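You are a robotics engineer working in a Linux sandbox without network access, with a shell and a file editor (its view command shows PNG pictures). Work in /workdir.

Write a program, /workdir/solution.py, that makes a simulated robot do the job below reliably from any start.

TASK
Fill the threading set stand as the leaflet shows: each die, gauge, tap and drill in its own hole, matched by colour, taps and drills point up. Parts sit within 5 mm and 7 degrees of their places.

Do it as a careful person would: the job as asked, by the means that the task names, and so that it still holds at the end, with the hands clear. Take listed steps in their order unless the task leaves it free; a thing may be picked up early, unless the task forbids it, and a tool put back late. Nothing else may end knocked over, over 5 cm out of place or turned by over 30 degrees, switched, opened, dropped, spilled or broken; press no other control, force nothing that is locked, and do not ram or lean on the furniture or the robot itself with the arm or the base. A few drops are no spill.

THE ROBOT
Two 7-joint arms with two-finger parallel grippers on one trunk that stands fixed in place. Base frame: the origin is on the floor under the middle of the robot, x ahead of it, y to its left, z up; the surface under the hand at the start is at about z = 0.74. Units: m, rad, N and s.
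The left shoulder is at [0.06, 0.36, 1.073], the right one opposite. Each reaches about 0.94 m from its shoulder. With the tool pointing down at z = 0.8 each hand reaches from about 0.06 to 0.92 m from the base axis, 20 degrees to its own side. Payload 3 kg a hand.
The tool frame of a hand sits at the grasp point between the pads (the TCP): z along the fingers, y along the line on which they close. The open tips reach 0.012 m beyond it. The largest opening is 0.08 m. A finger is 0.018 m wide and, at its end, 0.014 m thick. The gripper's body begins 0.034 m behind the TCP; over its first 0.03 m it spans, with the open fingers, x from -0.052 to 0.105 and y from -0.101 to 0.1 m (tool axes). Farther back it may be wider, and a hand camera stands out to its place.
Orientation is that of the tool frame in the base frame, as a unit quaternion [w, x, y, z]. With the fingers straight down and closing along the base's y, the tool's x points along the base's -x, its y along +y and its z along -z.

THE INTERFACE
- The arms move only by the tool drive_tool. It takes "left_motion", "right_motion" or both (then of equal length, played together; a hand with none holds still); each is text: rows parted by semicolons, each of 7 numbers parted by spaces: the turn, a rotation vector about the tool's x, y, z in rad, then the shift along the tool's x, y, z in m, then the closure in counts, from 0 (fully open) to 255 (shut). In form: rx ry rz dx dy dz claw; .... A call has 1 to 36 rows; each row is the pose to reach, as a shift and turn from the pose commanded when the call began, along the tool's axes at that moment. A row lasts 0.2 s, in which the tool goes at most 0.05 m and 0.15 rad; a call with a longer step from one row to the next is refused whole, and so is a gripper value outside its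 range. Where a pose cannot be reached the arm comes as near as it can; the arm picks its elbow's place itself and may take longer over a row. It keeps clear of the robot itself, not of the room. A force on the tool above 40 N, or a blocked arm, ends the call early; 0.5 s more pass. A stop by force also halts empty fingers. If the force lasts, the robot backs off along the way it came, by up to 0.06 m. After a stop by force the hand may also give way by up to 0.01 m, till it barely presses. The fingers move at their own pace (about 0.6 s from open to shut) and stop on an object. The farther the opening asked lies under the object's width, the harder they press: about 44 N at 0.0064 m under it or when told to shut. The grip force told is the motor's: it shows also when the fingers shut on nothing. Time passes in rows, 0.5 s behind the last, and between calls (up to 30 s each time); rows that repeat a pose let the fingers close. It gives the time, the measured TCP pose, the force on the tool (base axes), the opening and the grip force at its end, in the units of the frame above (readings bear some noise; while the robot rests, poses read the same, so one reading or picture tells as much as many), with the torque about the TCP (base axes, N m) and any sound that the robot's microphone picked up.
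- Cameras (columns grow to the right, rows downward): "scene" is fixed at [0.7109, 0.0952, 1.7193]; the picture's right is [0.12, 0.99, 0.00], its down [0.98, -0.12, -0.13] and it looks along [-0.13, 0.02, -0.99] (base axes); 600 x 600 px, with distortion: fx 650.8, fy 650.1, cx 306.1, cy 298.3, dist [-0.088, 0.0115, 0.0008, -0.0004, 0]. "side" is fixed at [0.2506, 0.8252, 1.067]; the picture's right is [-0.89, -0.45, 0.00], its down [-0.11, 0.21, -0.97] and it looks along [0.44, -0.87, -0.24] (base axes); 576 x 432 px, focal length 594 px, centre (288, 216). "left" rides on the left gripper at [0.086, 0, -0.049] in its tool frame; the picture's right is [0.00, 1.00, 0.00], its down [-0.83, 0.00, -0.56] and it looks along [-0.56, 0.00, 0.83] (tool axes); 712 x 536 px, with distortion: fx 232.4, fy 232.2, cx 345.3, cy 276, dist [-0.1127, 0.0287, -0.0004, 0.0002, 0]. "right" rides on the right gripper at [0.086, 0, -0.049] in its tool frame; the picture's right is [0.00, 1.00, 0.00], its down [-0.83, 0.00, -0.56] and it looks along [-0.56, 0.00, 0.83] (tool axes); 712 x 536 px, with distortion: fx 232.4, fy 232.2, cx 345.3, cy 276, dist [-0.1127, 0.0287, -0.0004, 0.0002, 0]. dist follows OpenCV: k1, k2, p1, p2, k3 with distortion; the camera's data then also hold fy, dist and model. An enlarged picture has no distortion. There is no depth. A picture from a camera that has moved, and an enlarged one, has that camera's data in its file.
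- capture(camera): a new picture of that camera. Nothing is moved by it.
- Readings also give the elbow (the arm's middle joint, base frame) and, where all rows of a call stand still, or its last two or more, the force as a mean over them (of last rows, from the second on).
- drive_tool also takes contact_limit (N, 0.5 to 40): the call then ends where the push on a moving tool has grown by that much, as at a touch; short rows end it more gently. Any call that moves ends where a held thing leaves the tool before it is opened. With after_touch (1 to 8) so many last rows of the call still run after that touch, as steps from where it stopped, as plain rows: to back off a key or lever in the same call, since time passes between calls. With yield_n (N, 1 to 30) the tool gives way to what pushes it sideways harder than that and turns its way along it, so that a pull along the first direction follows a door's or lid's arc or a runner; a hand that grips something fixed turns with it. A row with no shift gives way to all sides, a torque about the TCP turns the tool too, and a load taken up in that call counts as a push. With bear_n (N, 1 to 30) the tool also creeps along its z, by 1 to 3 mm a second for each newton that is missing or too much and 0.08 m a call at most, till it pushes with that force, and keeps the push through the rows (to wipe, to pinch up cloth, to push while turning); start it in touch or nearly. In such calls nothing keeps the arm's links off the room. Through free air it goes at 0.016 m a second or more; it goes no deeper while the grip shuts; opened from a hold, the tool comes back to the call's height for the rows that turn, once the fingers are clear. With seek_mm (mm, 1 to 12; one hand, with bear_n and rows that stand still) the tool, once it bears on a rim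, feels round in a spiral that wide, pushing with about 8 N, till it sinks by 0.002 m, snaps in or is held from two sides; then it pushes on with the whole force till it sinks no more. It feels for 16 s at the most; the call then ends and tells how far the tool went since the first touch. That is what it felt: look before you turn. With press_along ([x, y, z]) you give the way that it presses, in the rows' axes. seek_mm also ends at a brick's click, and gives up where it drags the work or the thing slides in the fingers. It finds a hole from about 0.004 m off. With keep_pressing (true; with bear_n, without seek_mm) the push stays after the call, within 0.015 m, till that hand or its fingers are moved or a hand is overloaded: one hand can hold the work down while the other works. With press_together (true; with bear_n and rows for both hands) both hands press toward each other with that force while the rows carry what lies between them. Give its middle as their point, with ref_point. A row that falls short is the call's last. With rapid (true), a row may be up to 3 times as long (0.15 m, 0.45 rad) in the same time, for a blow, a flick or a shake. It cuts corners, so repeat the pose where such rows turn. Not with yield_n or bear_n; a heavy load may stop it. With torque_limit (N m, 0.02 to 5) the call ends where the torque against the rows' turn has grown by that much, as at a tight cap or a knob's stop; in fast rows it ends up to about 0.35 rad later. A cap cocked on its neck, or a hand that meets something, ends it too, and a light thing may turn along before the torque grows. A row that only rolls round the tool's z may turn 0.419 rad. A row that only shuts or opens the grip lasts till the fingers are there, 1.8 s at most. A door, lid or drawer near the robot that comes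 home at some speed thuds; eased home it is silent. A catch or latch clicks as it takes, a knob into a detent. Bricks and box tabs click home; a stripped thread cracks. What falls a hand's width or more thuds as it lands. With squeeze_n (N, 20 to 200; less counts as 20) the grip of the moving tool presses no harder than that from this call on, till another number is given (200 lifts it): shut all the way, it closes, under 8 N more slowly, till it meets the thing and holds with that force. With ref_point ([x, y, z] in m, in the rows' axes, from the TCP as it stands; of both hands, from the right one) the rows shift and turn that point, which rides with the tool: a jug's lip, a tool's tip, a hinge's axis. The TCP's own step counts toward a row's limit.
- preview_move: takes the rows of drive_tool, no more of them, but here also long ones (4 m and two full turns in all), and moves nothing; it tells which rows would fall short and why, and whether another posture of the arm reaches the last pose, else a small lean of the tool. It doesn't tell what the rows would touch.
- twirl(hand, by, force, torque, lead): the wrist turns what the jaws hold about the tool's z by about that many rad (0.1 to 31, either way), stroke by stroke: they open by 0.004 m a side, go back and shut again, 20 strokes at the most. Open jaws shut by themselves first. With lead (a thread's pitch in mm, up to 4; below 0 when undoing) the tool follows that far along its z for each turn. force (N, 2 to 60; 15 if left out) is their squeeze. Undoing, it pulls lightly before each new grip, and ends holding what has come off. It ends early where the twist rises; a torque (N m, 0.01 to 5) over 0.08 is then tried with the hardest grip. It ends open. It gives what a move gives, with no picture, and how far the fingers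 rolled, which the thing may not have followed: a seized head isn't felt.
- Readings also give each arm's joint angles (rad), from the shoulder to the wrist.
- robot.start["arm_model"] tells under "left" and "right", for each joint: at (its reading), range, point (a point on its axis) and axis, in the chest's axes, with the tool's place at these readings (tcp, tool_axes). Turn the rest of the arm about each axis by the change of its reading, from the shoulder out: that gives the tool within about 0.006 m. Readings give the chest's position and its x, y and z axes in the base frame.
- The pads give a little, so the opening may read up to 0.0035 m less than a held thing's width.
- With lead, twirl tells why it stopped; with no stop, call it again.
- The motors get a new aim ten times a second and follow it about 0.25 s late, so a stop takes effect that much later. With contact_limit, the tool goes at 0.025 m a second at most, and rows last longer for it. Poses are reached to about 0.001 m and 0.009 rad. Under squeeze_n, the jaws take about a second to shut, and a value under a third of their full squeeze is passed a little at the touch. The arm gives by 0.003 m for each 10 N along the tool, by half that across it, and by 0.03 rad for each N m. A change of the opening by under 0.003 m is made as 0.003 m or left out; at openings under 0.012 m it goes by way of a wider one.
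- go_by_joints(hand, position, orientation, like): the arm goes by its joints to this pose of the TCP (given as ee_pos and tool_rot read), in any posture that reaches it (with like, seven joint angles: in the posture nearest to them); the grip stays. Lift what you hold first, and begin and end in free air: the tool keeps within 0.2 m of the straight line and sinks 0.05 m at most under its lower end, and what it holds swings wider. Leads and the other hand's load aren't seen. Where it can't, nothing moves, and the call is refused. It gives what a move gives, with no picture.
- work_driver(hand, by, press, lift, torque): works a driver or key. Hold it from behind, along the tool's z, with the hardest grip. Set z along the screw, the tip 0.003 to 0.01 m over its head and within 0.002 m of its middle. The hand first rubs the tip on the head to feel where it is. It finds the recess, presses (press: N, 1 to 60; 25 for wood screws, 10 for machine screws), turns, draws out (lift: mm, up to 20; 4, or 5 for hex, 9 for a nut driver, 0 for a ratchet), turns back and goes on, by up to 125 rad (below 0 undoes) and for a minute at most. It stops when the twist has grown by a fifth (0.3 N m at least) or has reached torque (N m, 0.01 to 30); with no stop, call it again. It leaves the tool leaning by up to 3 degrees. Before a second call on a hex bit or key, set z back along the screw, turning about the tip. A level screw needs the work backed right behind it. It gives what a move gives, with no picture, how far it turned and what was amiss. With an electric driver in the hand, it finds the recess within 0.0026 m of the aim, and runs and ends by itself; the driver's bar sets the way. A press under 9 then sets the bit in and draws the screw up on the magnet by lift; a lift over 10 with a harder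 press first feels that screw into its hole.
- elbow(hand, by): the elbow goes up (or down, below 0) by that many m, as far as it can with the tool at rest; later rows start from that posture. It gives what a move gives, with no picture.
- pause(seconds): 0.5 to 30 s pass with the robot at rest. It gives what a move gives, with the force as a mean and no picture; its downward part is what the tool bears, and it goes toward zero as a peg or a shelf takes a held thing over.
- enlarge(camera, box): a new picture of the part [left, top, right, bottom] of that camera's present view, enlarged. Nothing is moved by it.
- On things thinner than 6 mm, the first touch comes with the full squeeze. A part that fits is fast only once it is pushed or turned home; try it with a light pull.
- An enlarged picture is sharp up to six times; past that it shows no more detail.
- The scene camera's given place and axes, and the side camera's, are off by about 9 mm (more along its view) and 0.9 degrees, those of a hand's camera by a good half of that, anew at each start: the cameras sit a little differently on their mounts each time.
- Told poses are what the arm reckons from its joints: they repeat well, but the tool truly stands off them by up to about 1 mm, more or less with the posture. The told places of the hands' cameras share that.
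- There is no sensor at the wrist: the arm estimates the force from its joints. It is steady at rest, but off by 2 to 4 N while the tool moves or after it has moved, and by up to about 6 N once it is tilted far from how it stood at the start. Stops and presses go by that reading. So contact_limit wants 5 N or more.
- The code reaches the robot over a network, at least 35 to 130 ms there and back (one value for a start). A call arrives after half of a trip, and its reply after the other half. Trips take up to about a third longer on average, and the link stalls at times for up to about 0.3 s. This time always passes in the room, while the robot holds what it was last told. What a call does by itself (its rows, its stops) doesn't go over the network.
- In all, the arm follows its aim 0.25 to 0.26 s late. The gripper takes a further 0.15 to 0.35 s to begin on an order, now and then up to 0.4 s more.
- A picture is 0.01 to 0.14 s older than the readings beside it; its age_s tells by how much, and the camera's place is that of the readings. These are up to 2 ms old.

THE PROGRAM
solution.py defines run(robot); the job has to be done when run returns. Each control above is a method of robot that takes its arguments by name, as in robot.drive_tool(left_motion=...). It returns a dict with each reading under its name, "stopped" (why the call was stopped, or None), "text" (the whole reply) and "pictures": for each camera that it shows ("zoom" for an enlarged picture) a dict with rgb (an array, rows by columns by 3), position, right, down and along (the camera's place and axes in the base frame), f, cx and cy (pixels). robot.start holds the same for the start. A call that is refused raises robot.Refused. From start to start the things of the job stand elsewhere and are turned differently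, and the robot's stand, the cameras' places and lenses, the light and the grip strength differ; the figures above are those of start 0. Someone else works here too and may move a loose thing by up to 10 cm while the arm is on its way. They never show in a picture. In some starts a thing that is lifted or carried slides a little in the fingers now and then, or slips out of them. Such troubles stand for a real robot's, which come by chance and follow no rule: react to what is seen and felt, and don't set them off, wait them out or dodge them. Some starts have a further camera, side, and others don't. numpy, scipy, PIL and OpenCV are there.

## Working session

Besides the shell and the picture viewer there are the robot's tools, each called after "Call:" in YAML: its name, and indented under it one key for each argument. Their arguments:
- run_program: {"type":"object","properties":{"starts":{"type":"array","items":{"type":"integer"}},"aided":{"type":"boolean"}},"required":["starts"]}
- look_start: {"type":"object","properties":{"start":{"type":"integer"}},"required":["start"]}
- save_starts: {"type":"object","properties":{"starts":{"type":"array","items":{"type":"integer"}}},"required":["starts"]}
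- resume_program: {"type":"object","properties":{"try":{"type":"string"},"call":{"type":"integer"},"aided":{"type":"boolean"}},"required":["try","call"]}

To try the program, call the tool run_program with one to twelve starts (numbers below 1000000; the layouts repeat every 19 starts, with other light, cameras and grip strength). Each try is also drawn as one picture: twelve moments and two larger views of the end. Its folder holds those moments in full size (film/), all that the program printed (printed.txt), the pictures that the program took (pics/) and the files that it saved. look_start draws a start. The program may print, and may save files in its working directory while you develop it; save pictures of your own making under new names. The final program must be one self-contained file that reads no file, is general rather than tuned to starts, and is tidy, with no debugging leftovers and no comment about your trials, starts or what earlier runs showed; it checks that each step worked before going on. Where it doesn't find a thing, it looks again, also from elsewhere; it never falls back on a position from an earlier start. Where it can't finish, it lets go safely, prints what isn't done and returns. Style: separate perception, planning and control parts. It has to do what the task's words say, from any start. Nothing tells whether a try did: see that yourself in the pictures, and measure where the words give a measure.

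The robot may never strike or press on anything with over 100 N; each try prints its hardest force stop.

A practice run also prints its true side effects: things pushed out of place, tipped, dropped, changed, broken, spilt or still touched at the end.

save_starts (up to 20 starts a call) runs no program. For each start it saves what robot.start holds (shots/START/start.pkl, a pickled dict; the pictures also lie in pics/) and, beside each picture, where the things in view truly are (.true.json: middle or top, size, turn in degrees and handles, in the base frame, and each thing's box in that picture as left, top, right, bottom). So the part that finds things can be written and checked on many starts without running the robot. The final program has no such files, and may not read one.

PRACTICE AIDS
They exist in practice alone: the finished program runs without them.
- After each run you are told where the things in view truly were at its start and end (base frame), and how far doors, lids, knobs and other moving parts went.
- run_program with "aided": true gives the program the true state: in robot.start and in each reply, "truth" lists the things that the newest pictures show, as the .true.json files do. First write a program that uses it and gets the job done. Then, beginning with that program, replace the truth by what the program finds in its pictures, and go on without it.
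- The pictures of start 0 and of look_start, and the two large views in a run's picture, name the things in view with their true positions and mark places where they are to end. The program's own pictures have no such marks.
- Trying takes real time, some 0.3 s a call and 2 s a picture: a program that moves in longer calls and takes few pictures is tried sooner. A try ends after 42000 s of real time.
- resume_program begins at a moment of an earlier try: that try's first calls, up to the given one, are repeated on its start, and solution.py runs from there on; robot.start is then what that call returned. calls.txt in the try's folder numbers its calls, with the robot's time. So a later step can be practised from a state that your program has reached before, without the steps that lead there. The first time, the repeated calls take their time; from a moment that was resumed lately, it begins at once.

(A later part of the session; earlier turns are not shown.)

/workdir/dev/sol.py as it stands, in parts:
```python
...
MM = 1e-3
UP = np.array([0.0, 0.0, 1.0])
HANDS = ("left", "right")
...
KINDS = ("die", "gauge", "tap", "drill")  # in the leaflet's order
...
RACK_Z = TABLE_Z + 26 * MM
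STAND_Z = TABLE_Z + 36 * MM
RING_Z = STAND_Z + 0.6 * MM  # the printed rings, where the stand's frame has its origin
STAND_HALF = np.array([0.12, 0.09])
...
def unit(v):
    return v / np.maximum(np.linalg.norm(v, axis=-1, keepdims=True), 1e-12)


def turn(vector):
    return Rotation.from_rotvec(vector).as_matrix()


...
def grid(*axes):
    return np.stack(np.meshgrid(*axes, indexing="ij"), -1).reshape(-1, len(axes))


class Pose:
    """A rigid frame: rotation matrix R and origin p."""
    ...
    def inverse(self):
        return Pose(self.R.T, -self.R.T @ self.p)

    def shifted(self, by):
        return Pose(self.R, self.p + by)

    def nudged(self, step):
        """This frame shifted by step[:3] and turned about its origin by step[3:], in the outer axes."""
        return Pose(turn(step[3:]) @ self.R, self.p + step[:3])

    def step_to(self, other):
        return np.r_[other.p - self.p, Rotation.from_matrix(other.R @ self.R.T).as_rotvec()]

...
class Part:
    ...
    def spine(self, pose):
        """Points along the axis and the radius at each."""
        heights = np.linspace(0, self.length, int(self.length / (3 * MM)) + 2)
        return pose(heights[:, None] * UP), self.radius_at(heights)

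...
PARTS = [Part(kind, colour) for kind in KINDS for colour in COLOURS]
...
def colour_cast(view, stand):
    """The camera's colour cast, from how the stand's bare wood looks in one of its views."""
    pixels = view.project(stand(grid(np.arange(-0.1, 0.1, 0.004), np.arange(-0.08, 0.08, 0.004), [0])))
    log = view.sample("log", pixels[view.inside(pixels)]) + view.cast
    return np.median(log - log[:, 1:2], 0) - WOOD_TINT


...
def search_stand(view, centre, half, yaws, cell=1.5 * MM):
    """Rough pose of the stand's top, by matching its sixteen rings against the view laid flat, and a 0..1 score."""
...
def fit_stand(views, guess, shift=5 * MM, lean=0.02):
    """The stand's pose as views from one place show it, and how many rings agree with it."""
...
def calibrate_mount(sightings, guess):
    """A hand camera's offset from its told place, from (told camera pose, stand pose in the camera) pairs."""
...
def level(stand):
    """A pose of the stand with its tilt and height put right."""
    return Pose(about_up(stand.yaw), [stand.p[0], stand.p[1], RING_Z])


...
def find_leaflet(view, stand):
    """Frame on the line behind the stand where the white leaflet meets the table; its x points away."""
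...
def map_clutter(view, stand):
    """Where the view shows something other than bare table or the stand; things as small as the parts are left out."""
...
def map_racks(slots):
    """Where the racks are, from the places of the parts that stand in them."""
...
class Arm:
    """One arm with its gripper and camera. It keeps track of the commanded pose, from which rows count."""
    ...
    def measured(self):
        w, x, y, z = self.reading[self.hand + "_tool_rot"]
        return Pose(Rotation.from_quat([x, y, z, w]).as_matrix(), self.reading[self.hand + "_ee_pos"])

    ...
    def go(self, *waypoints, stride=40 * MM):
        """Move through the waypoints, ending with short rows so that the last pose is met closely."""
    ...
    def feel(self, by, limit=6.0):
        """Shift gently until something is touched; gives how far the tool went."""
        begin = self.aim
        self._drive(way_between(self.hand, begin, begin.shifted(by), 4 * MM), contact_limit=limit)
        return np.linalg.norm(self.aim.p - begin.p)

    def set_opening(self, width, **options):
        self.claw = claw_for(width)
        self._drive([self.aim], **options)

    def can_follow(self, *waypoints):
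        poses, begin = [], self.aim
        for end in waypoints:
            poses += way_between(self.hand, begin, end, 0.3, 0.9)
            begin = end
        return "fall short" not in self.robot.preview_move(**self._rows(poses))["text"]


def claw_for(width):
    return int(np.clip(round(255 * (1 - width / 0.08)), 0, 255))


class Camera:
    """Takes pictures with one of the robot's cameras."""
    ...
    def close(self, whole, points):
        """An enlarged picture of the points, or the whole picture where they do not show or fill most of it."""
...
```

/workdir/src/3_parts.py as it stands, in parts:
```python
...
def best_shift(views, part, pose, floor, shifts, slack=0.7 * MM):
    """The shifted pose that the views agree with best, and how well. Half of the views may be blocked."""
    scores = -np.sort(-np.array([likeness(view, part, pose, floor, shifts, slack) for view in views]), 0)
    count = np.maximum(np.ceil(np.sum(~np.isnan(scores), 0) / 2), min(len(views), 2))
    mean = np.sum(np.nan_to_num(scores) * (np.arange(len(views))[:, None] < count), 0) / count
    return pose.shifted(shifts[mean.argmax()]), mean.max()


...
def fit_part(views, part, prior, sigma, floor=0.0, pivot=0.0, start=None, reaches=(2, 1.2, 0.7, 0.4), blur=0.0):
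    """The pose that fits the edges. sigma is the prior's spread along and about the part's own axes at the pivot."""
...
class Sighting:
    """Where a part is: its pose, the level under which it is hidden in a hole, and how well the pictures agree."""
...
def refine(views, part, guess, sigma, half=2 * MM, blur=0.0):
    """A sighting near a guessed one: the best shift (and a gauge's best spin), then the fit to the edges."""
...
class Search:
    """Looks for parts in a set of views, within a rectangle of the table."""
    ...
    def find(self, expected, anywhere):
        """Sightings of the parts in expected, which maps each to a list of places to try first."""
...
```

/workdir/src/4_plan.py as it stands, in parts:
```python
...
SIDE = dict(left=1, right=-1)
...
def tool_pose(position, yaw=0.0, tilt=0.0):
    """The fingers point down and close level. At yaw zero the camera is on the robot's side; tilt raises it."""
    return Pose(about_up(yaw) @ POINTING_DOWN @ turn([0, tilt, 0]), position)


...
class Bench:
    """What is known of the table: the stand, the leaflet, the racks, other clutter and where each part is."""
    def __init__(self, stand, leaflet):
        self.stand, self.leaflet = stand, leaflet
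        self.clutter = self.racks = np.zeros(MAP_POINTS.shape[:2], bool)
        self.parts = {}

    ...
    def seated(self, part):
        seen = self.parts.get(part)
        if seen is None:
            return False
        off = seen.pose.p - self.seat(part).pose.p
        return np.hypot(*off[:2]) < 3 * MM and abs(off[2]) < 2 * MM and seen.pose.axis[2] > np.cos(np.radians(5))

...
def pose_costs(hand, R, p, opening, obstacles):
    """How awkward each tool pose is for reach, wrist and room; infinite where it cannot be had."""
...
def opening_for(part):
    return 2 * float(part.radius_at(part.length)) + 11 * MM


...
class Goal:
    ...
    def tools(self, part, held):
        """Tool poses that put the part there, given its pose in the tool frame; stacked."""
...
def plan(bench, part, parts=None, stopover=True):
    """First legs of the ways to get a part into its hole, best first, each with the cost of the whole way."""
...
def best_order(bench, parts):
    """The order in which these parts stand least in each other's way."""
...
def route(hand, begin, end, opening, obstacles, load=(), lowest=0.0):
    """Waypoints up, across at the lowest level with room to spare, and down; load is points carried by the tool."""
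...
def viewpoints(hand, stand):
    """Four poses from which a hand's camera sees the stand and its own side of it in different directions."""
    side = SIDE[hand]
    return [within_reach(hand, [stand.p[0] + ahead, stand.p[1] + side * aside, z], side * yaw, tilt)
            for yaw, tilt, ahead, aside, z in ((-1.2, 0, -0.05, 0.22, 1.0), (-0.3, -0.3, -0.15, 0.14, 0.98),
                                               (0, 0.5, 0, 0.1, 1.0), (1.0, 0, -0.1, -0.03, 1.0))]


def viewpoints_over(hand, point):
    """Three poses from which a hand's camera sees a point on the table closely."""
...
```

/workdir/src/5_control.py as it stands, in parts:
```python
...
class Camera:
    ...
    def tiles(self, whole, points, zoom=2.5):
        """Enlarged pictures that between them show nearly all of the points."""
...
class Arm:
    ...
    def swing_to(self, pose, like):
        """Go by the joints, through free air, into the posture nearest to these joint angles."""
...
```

```bash
cd /workdir && cat >> src/3_parts.py <<'EOF'


def between_pads(pose, tool):
    """A part's pose once the pads have drawn it into their middle plane; its y is then the tool's."""
    y = tool.R[:, 1]
    axis = unit(pose.axis - y * (pose.axis @ y))
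    height = pose.inverse()(tool.p)[2]
    grip = pose(UP * height)
    return Pose(np.column_stack([np.cross(y, axis), y, axis]), grip - y * ((grip - tool.p) @ y) - axis * height)


def fit_held(views, part, prior, tool, floor=0.0, slide=3 * MM):
    """A held part's pose and score. Within the pads' middle plane it may have slid or swung."""
    grip = prior.inverse()(tool.p)[2]
    shifts = grid(np.arange(-1, 1.1, 1) * MM, [0], np.arange(-5, 2.1, 0.33) * slide) @ prior.R.T
    start, _ = best_shift(views[:1], part, prior, floor, shifts, 1.0 * MM)
    sigma = [0.7 * MM, 0.7 * MM, slide, 0.01, 0.005 + 5 * slide, 0.05 if part.kind == "gauge" else 1e-4]
    pose = fit_part(views, part, prior, sigma, floor, grip, start, blur=0.05 * MM)
    return pose, best_shift(views, part, pose, floor, np.zeros((1, 3)))[1]
EOF
cat > src/6_task.py <<'EOF'


# ======================================================================================================
# Task
# ======================================================================================================

PARKED = {hand: tool_pose([0.35, 0.55 * side, 1.08]) for hand, side in SIDE.items()}
PARKED_JOINTS = {hand: [-0.2, -0.69, -0.34, 2.65, -0.23, 1.16, -0.37] for hand in HANDS}
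FREE_Z = 0.96  # an empty hand clears every part from here up
TRIES_PER_PART = 7


class Trouble(Exception):
    """A step did not work, so what is where has to be looked at again."""


def around(points, margin):
    """The corners of a box round the points."""
    points = np.reshape(points, (-1, 3))
    return (points[:, None] + grid(*[[-margin, margin]] * 3)).reshape(-1, 3)


def stand_corners(stand):
    return stand(grid([-1, 1], [-1, 1], [0]) * np.r_[STAND_HALF, 0])


class Lookout:
    """Finds out what is where, with the scene camera and with both hands' cameras."""

    def __init__(self, robot, arms):
        self.arms, self.scene = arms, Camera(robot, "scene")
        self.bench, self.refuted = None, []

    def park(self, arm):
        parked = PARKED[arm.hand]
        if np.linalg.norm(arm.aim.p - parked.p) < 5 * MM:
            return
        arm.go(arm.aim.shifted(UP * max(FREE_Z - arm.aim.p[2], 0)))
        if not arm.go(parked):
            arm.swing_to(parked, PARKED_JOINTS[arm.hand])

    def take_turn(self, hand):
        """The arm that is to work, with the other one out of its way."""
        self.park(self.arms[HANDS[1 - HANDS.index(hand)]])
        return self.arms[hand]

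    def visit(self, hand, poses):
        """Bring a hand to each of the poses, high over the table, and yield its whole view there."""
        arm = self.take_turn(hand)
        arm.set_opening(0.08)
        for pose in poses:
            arm.go(arm.aim.shifted(UP * max(FREE_Z - arm.aim.p[2], 0)), pose)
            yield arm.camera.whole()

    def stand_in(self, camera, whole, near=None):
        """The stand's pose and the enlarged view that shows it, or None."""
        if near is None:
            rough, score = search_stand(whole, (0.65, 0), (0.3, 0.4), np.radians(np.arange(0, 360, 2)))
        else:
            rough, score = search_stand(whole, near.p[:2], (0.05, 0.05), near.yaw + np.radians(np.arange(-5, 5.1, 1)))
        view = camera.close(whole, around(stand_corners(rough), 10 * MM))
        stand, rings = fit_stand([view], rough, shift=0.02)
        log("stand_in", camera.name, round(float(score), 2), rings)  # DEV
        return (stand, view) if rings >= 7 else None

    def rough_stand(self):
        """The stand from above or, failing that, from the hands."""
        for arm in self.arms.values():
            self.park(arm)
        found = self.stand_in(self.scene, self.scene.whole())
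        for hand in HANDS:
            if not found:
                poses = viewpoints(hand, Pose(p=[0.65, 0, RING_Z]))
                found = next(filter(None, (self.stand_in(self.arms[hand].camera, whole) for whole in self.visit(hand, poses))), None)
        if not found:
            raise Trouble("the stand was not found")
        return level(found[0])

    def table_points(self, stand, leaflet):
        points = grid(np.arange(-0.28, 0.4, 0.02), np.arange(-0.38, 0.39, 0.02), [0]) + stand.p
        return points[leaflet.inverse()(points)[:, 0] < 0]

    def survey(self):
        """Calibrate the cameras on the stand, then map the table and find every part."""
        stand = self.rough_stand()
        overview = self.scene.whole()
        from_above = self.stand_in(self.scene, overview, stand)
        if from_above:
            self.scene.cast = colour_cast(from_above[1], from_above[0])
        points = self.table_points(stand, find_leaflet(overview, stand).shifted([0.02, 0, 0]))
        pictures = {self.scene: [view.picture for view in self.scene.tiles(overview, points, zoom=3.0)]}
        stands = []
        for hand in HANDS:
            camera, sightings = self.arms[hand].camera, []
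            pictures[camera] = []
            for whole in self.visit(hand, viewpoints(hand, stand)):
                found = self.stand_in(camera, whole, stand)
                if found:
                    pose, view = found
                    sightings.append((view.told, view.pose.inverse() @ pose))
                    camera.cast = colour_cast(view, pose)
                near = np.linalg.norm(points - whole.pose.p, axis=1) < 0.48
                pictures[camera] += [view.picture for view in camera.tiles(whole, points[near])]
            if len(sightings) >= 3:
                camera.error, pose, worst = calibrate_mount(sightings, stand)
                log("mount", hand, Pose().step_to(camera.error) * 1000, worst, pose.p * 1000, pose.yaw)  # DEV
                stands.append(pose)
        if not stands:
            raise Trouble("the hands' cameras did not find the stand")
        stand = level(stands[0].nudged(stands[0].step_to(stands[-1]) / 2))
        if from_above:
            seen, view = from_above
            self.scene.error = view.told.inverse() @ stand @ seen.inverse() @ view.pose
        overview = self.scene.view(overview.picture)
        before, self.bench = self.bench, Bench(stand, find_leaflet(overview, stand))
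        self.bench.clutter = map_clutter(overview, stand)
        self.find_parts([camera.view(picture) for camera in pictures for picture in pictures[camera]], before)

    def find_parts(self, views, before):
        """Search the views; look more closely where a part is doubtful, and all over while one is missing."""
        bench = self.bench
        known = before.parts if before else {}
        expected = {part: [bench.seat(part)] * bool(before) + [known[part]] * (part in known) if part in known
                    else [bench.seat(part)] * bool(before) for part in PARTS}
        low, high = bench.stand.p[:2] - [0.45, 0.55], bench.stand.p[:2] + [0.4, 0.55]
        sure = {}
        for attempt in range(3):
            search = Search(views, low, high, bench.stand, bench.leaflet, sure, self.refuted)
            bench.parts = search.find(expected, anywhere=True)
            log("found", " ".join("%.2f" % bench.parts[p].score if p in bench.parts else "-" for p in PARTS))  # DEV
            sure = {part: seen for part, seen in bench.parts.items() if seen.score >= Search.SURE}
            doubtful = {part: seen for part, seen in bench.parts.items() if part not in sure}
            if len(sure) == len(PARTS) or attempt == 2 or attempt == 1 and len(bench.parts) == len(PARTS):
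                break
            places = [seen.pose.p for seen in doubtful.values()]
            expected.update({part: expected[part] + [seen] for part, seen in doubtful.items()})
            if len(bench.parts) < len(PARTS):
                places += [bench.stand.p + [x, y, 0] for x, y in grid([-0.2, 0.12] if attempt == 0 else [-0.33, -0.05, 0.2], [-0.28, 0, 0.28])]
            views = views + self.close_views(places)
        slots = [seen.pose.p for seen in bench.parts.values() if seen.floor == RACK_Z]
        bench.slots = slots + [slot for slot in (before.slots if before else [])]
        bench.racks = map_racks(bench.slots)

    def close_views(self, places):
        views = []
        for hand in HANDS:
            camera, done = self.arms[hand].camera, []
            for place in places:
                if (place[1] > 0) == (hand == "left") and all(np.linalg.norm((place - other)[:2]) > 0.06 for other in done):
                    done.append(place)
                    box = around([place[0], place[1], RACK_Z], 0.09) * [1, 1, 0] + UP * RACK_Z
                    views += [camera.close(whole, box) for whole in self.visit(hand, viewpoints_over(hand, place))]
        return views


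class Job:
    """Moves the parts one by one, checking each step."""

    def __init__(self, robot):
        self.arms = {hand: Arm(robot, hand) for hand in HANDS}
        self.lookout = Lookout(robot, self.arms)
        self.tries = dict.fromkeys(PARTS, 0)

    @property
    def bench(self):
        return self.lookout.bench

    def fill_stand(self):
        self.lookout.survey()
        for last in range(len(KINDS)):
            order = []
            while waiting := [part for part in PARTS if part.kind in KINDS[:last + 1] and part in self.bench.parts
                              and not self.bench.seated(part) and self.tries[part] < TRIES_PER_PART]:
                waiting = [part for part in waiting if part.kind == waiting[0].kind]
                order = [part for part in order if part in waiting] or best_order(self.bench, waiting)
                self.tries[order[0]] += 1
                try:
                    self.move(order[0])
                except Trouble as trouble:
                    print(f"{order[0].name}: {trouble}")
                    order = []
                    self.lookout.survey()

    def move(self, part):
        """Bring a part into its hole, or one leg nearer to it."""
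        arm, leg = self.approach(part)
        held = self.pick(arm, part, leg)
        self.put(arm, part, held, leg)

    def hover_over(self, part, seen, tool):
        points, radii = part.spine(seen.pose)
        top = points[:, 2].max() + (0 if seen.upright else radii.max())
        return tool.shifted(UP * (max(top - tool.p[2], 0) + 40 * MM))

    def choose(self, part):
        """The best leg that the arm can follow from where it is, and the way to hover over its grasp."""
        obstacles = self.bench.obstacles()
        for leg in plan(self.bench, part)[:12]:
            arm = self.arms[leg.hand]
            way = route(leg.hand, arm.aim, self.hover_over(part, self.bench.parts[part], leg.pick), 0.08, obstacles, lowest=0.9)
            if arm.can_follow(*way, leg.pick, leg.pick.shifted(UP * 0.05), leg.put.shifted(UP * 0.05), leg.put):
                log("leg", part.name, leg.hand, round(leg.cost, 1), "tilt", round(np.degrees(np.arcsin(leg.pick.R[2, 0]))), leg.goal.hole_of and leg.goal.hole_of.name)  # DEV
                return leg, way
            log("cannot follow", leg.hand, leg.cost)  # DEV
        raise Trouble("no way to take it and put it down was found")

    def look_at(self, arm, part, guess, sigma, half):
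        whole = arm.camera.whole()
        view = arm.camera.close(whole, around(part.spine(guess.pose)[0][[0, -1]], part.head_radius + half))
        seen = refine([view], part, guess, sigma, half)
        dump("look", part, seen.pose, seen.floor, [view])  # DEV
        return seen

    def approach(self, part):
        """Hover over the part and look at it again, until it is where the grasp expects it."""
        for _ in range(4):
            leg, way = self.choose(part)
            arm = self.lookout.take_turn(leg.hand)
            arm.claw = claw_for(opening_for(part))
            if not arm.go(*way):
                raise Trouble("the arm did not get over it")
            before = self.bench.parts[part]
            sigma = [2 * MM, 2 * MM, 0.2 * MM, 0.01, 0.01] if before.upright else [2 * MM] * 3 + [0.03, 0.03]
            seen = self.look_at(arm, part, before, sigma, 8 * MM)
            change = before.pose.step_to(seen.pose)
            log("hover", round(seen.score, 2), change * 1000)  # DEV
            if seen.score < Search.ENOUGH:
                self.lookout.refuted.append((part, before.pose(UP * part.paint_height)))
                raise Trouble("it is not where it was seen")
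            self.bench.parts[part] = seen
            if np.linalg.norm(change[:3]) < 3 * MM and np.linalg.norm(change[3:]) < 0.08:
                leg.pick = seen.pose @ before.pose.inverse() @ leg.pick
                return arm, leg
        raise Trouble("it did not stay in one place")

    def holds(self, arm, part):
        widths = 2 * np.array([part.foot_radius, part.head_radius])
        return 0.6 * widths.min() - 2 * MM < arm.opening < 1.16 * widths.max() + MM

    def pick(self, arm, part, leg):
        """Take the part; gives its pose in the frame of the hand's camera."""
        seen = self.bench.parts[part]
        hover = self.hover_over(part, seen, leg.pick).shifted(-UP * 5 * MM)
        arm.go(hover)
        depth = hover.p[2] - leg.pick.p[2]
        went = arm.feel(-UP * depth, limit=9)
        if went < depth - 2 * MM:
            log("blocked", went, depth, arm.force)  # DEV
            arm.go(hover)
            raise Trouble("the hand met something on its way down")
        arm.set_opening(0)
        log("closed", arm.opening, arm.force, leg.pick.step_to(arm.measured) * 1000)  # DEV
        if not self.holds(arm, part):
            arm.set_opening(opening_for(part))
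            arm.go(hover)
            raise Trouble("the fingers did not close on it")
        whole = arm.camera.whole()
        prior = between_pads(seen.pose, arm.measured)
        view = arm.camera.close(whole, around(part.spine(prior)[0][[0, -1]], part.head_radius + 3 * MM))
        pose, score = fit_held([view], part, prior, arm.measured, seen.floor, slide=0.3 * MM)
        dump("grasp", part, pose, seen.floor, [view])  # DEV
        log("grasp", round(score, 2), Pose().step_to(prior.inverse() @ pose) * 1000)  # DEV
        return Held(arm, whole, pose)

    def look_at_work(self, arm, part, held, goal, slide):
        """Where the held part's foot has to go and how it has to turn, as one picture shows both it and the hole."""
        whole = arm.camera.whole()
        prior = whole.pose @ held.in_camera
        views = [arm.camera.close(whole, around(part.spine(prior)[0][[0, -1]], part.head_radius + 8 * MM))]
        if part.kind != "die":
            views.append(arm.camera.close(whole, around([prior.p, prior(UP * 12 * MM), prior.p * [1, 1, 0] + UP * STAND_Z], part.ring_radius + 2 * MM)))
        pose, score = fit_held(views, part, prior, arm.measured, slide=slide)
        stand, rings = fit_stand([whole] + views, self.bench.stand, shift=1 * MM, lean=0.004)
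        dump("work", part, pose, 0.0, [whole] + views, stand)  # DEV
        log("work", round(score, 2), "held", Pose().step_to(prior.inverse() @ pose) * 1000, rings, "stand", self.bench.stand.step_to(stand) * 1000)  # DEV
        held.update(arm, whole, pose)
        return pose, stand

    def put(self, arm, part, held, leg):
        bench, goal = self.bench, leg.goal
        origin = bench.parts.pop(part)
        obstacles = bench.obstacles()
        R, p = goal.tools(part, held.in_tool)
        costs = pose_costs(arm.hand, R, p, opening_for(part) - 3 * MM, obstacles)
        costs = np.minimum(costs, 50) + 2 * np.linalg.norm(R - leg.put.R, axis=(1, 2))
        tool = Pose(R[costs.argmin()], p[costs.argmin()])
        foot = tool(held.in_tool.p)
        above = tool.shifted(UP * (goal.place.floor + 14 * MM - foot[2]))
        points, radii = part.spine(held.in_tool)
        load = (points[:, None] + radii[:, None, None] * np.r_[np.eye(3)[:2], -np.eye(3)[:2]] @ held.in_tool.R.T).reshape(-1, 3)
        arm.go(arm.aim.shifted(UP * (max(origin.floor - origin.pose.p[2], 0) + 8 * MM)), stride=12 * MM)
        if self.holds(arm, part):
            arm.go(*route(arm.hand, arm.aim, above, arm.opening, obstacles, load))
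        if not self.holds(arm, part):
            raise Trouble("it slipped out of the fingers")
        for attempt in range(4):
            for gap, slide in ((4 * MM, 3 * MM), (2 * MM, 1 * MM), (4 * MM, 0.5 * MM), (2 * MM, 0.5 * MM), (4 * MM, 0.5 * MM)):
                pose, stand = self.look_at_work(arm, part, held, goal, slide)
                hole = stand(goal.hole_of.hole) + UP * (STAND_Z - RING_Z)
                lean = np.cross(pose.axis, stand.axis)
                off = hole - pose.p
                log("off", off * 1000, "lean", lean * 1000, "aim", arm.aim.step_to(arm.measured) * 1000)  # DEV
                if np.hypot(*off[:2]) < 0.2 * MM and np.linalg.norm(lean) < 0.012 and -off[2] < 5 * MM:
                    break
                if np.linalg.norm(lean) < 0.01:
                    arm.go(arm.aim.shifted(off + UP * gap))
                else:
                    swung = Pose(turn(lean), hole + UP * gap) @ Pose(p=-pose.p)
                    arm.go(swung @ arm.measured)
            else:
                off = -UP * gap
            went = arm.feel(-UP * (-off[2] + 32 * MM))
            sunk = went + off[2]
            log("sunk", part.name, round(sunk * 1000, 2), arm.force, arm.aim.step_to(arm.measured) * 1000)  # DEV
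            if sunk > (1.5 * MM if part.kind == "die" else 8 * MM):
                break
            self.look_at_work(arm, part, held, goal, 1 * MM)  # DEV
            arm.go(arm.aim.shifted(UP * 4 * MM))
        arm.set_opening(opening_for(part) - 3 * MM)
        seat = Sighting(Pose(p=hole - UP * goal.hole_of.hole_depth), STAND_Z)
        arm.go(self.hover_over(part, seat, arm.aim), stride=20 * MM)
        seen = self.look_at(arm, part, seat, [0.7 * MM, 0.7 * MM, 3 * MM, 0.03, 0.03], 3 * MM)
        log("placed", round(seen.score, 2), seat.pose.step_to(seen.pose) * 1000)  # DEV
        bench.parts[part] = bench.seat(part, goal.hole_of)


class Held:
    """How a part sits in the hand."""

    def __init__(self, arm, view, pose):
        self.update(arm, view, pose)

    def update(self, arm, view, pose):
        self.in_camera, self.in_tool = view.pose.inverse() @ pose, arm.measured.inverse() @ pose


def run(robot):
    job = Job(robot)
    job.fill_stand()
    for arm in job.arms.values():
        job.lookout.park(arm)
EOF
cat > dev/devtools.py <<'EOF'
"""log() and dump() for development runs."""
import time, pickle, numpy as np, os
np.set_printoptions(precision=2, suppress=True, linewidth=200)
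T0=time.time(); REC=[None]; F={}
def log(*a):
    if REC[0] is None: return print(*a)
    if 'log' not in F: F['log']=open('dev.txt','w')
    print('[%d %ds]'%(REC[0].n, time.time()-T0),*a,file=F['log'],flush=True)
def dump(tag,part,pose,floor,views,stand=None):
    if REC[0] is None: return
    if 'dump' not in F: F['dump']=open('dump.pkl','wb')
    ids=[REC[0].ids.get(id(v.picture)) for v in views]
    pickle.dump(dict(n=REC[0].n,tag=tag,part=part.name,pose=(pose.R,pose.p),floor=floor,ids=ids,cams=[(v.pose.R,v.pose.p,v.cast) for v in views],stand=stand and (stand.R,stand.p)),F['dump']); F['dump'].flush()
EOF
cat > dev/hook.py <<'EOF'
"""Records every call of a run (development only)."""
import pickle, time, numpy as np, cv2
class Rec:
    def __init__(s, robot):
        s._r = robot; s.start = robot.start; s.Refused = robot.Refused; s.log = open('log.pkl', 'wb'); s.n = 0; s.truth = robot.start.get('truth')
        s.txt = open('replies.txt', 'w'); s.ids = {}
        pickle.dump(('start', {}, {k: v for k, v in robot.start.items() if k != 'pictures'}), s.log)
    def __getattr__(s, name):
        f = getattr(s._r, name)
        def call(**kw):
            try: r = f(**kw)
            except s.Refused as e:
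                s.n += 1; pickle.dump((name, kw, {'refused': str(e)}), s.log); s.txt.write(f"{s.n} {name} REFUSED {e}\n"); raise
            s.n += 1
            if r.get('truth'): s.truth = r['truth']
            lean = dict(r); lean['pictures'] = {}
            for k, p in r.get('pictures', {}).items():
                s.ids[id(p)] = s.n
                lean['pictures'][k] = {**p, 'rgb': None, 'jpg': cv2.imencode('.jpg', p['rgb'], [cv2.IMWRITE_JPEG_QUALITY, 97, cv2.IMWRITE_JPEG_SAMPLING_FACTOR, cv2.IMWRITE_JPEG_SAMPLING_FACTOR_444])[1]}
            pickle.dump((name, kw, lean), s.log); s.log.flush()
            h = 'left' if 'left_motion' in kw else 'right'
            more = f"{r['time_s']} {r[h+'_ee_pos']} {r[h+'_wrist_force']} {r[h+'_opening']} {r['stopped'] or ''}" if name == 'drive_tool' else r.get('text', '')[:200]
            sound = [l for l in r.get('text', '').split('\n') if 'sound' in l or 'heard' in l]
            s.txt.write(f"{s.n} {name} { {k: (v if len(str(v)) < 40 else str(v).count(';') + 1) for k, v in kw.items()} } {more!r} {sound or ''}\n"); s.txt.flush()
            return r
        return call
def load(path):
    out = []
    with open(path + '/log.pkl', 'rb') as f:
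        while True:
            try: out.append(pickle.load(f))
            except (EOFError, pickle.UnpicklingError): return out
def picture(L, n):
    p = dict(next(iter(L[n][2]['pictures'].values()))); p['rgb'] = cv2.imdecode(p['jpg'], 1); return p
EOF
cat > dev/build.sh <<'EOF'
#!/bin/bash
cd /workdir; (cat src/[0-9]*.py; echo; echo "from devtools import log, dump") > dev/sol.py
cat > solution.py <<'END'
import sys; sys.path.insert(0, '/workdir/dev')
import sol, hook, devtools
def run(robot):
    devtools.REC[0] = hook.Rec(robot)
    sol.run(devtools.REC[0])
END
EOF
sed -i 's/        self.parts = {}$/        self.parts, self.slots = {}, []/' src/4_plan.py; bash dev/build.sh; cd dev; python3 -c "import sol"; df -h /workdir | tail -1; du -sh /workdir/runs/*
```

```text
/dev/vda        252G  2.7G   79G   4% /
2.1M	/workdir/runs/002_start3
23M	/workdir/runs/004_start0
50M	/workdir/runs/005_start0
93M	/workdir/runs/006_start0
106M	/workdir/runs/007_start0
68M	/workdir/runs/008_start0
66M	/workdir/runs/008_start11
65M	/workdir/runs/008_start18
62M	/workdir/runs/008_start27
63M	/workdir/runs/008_start29
68M	/workdir/runs/008_start3
66M	/workdir/runs/008_start36
66M	/workdir/runs/008_start4
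208M	/workdir/runs/009_start1
```

Call:
run_program:
  starts: [5]

```text
start 5: the program ran to its end; ended at 2612 s after 3659 calls; force stops 0; side effects: none; picture: runs/010_start5/film.png
truly, at the start (base frame, m): threading set stand middle [0.617, 0.008, 0.758], turned -17.0 degrees; yellow-banded round die middle [0.463, -0.188, 0.77], turned -95.0 degrees; thread plug gauge middle [0.656, 0.205, 0.779], turned -86.0 degrees; yellow-banded thread tap middle [0.634, -0.229, 0.78], turned -95.0 degrees; yellow-banded drill bit middle [0.772, 0.214, 0.798], turned -86.0 degrees; blue-banded round die middle [0.596, 0.227, 0.771], turned -86.0 degrees; thread plug gauge middle [0.576, -0.223, 0.781], turned -95.0 degrees; blue-banded thread tap middle [0.71, 0.262, 0.784], turned -86.0 degrees; blue-banded drill bit middle [0.696, -0.182, 0.802], turned -95.0 degrees; red-banded round die middle [0.539, 0.223, 0.773], turned -86.0 degrees; thread plug gauge middle [0.581, -0.172, 0.783], turned -95.0 degrees; red-banded thread tap middle [0.714, 0.21, 0.788], turned -86.0 degrees; red-banded drill bit middle [0.692, -0.234, 0.81], turned -95.0 degrees; green-banded round die middle [0.521, -0.193, 0.775], turned -95.0 degrees; thread plug gauge middle [0.652, 0.257, 0.785], turned -86.0 degrees; green-banded thread tap middle [0.639, -0.177, 0.795], turned -95.0 degrees
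truly, at the end (base frame, m): threading set stand middle [0.617, 0.008, 0.758], turned -17.0 degrees; yellow-banded round die middle [0.518, -0.016, 0.776], turned -60.0 degrees; thread plug gauge middle [0.533, 0.033, 0.789], turned 151.0 degrees; yellow-banded thread tap middle [0.544, 0.068, 0.79], turned -14.0 degrees; yellow-banded drill bit middle [0.555, 0.104, 0.808], turned -90.0 degrees; blue-banded round die middle [0.574, -0.033, 0.776], turned 163.0 degrees; thread plug gauge middle [0.588, 0.015, 0.791], turned 18.0 degrees; blue-banded thread tap middle [0.6, 0.052, 0.794], turned -135.0 degrees; blue-banded drill bit middle [0.61, 0.086, 0.812], turned -66.0 degrees; red-banded round die middle [0.629, -0.049, 0.778], turned -1.0 degrees; thread plug gauge middle [0.643, -0.002, 0.793], turned -145.0 degrees; red-banded thread tap middle [0.655, 0.034, 0.798], turned -162.0 degrees; red-banded drill bit middle [0.666, 0.069, 0.82], turned -70.0 degrees; green-banded round die middle [0.684, -0.067, 0.78], turned -75.0 degrees; thread plug gauge middle [0.652, 0.257, 0.785], turned -86.0 degrees; green-banded thread tap middle [0.71, 0.017, 0.805], turned -11.0 degrees
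green gauge: no way to take it and put it down was found
blue die: no way to take it and put it down was found
blue die: no way to take it and put it down was found
yellow die: no way to take it and put it down was found
yellow die: no way to take it and put it down was found
yellow die: no way to take it and put it down was found
yellow die: no way to take it and put it down was found
yellow die: no way to take it and put it down was found
yellow die: no way to take it and put it down was found
blue die: no way to take it and put it down was found
blue die: no way to take it and put it down was found
blue die: no way to take it and put it down was found
blue die: no way to take it and put it down was found
green gauge: no way to take it and put it down was found
green gauge: no way to take it and put it down was found
green gauge: no way to take it and put it down was found
green gauge: no way to take it and put it down was found
green gauge: no way to take it and put it down was found
green gauge: no way to take it and put it down was found
blue tap: the arm did not get over it
blue tap: no way to take it and put it down was found
blue tap: no way to take it and put it down was found
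red tap: no way to take it and put it down was found
blue drill: no way to take it and put it down was found
blue gauge: no way to take it and put it down was found
green drill: no way to take it and put it down was found
green drill: the arm did not get over it
```

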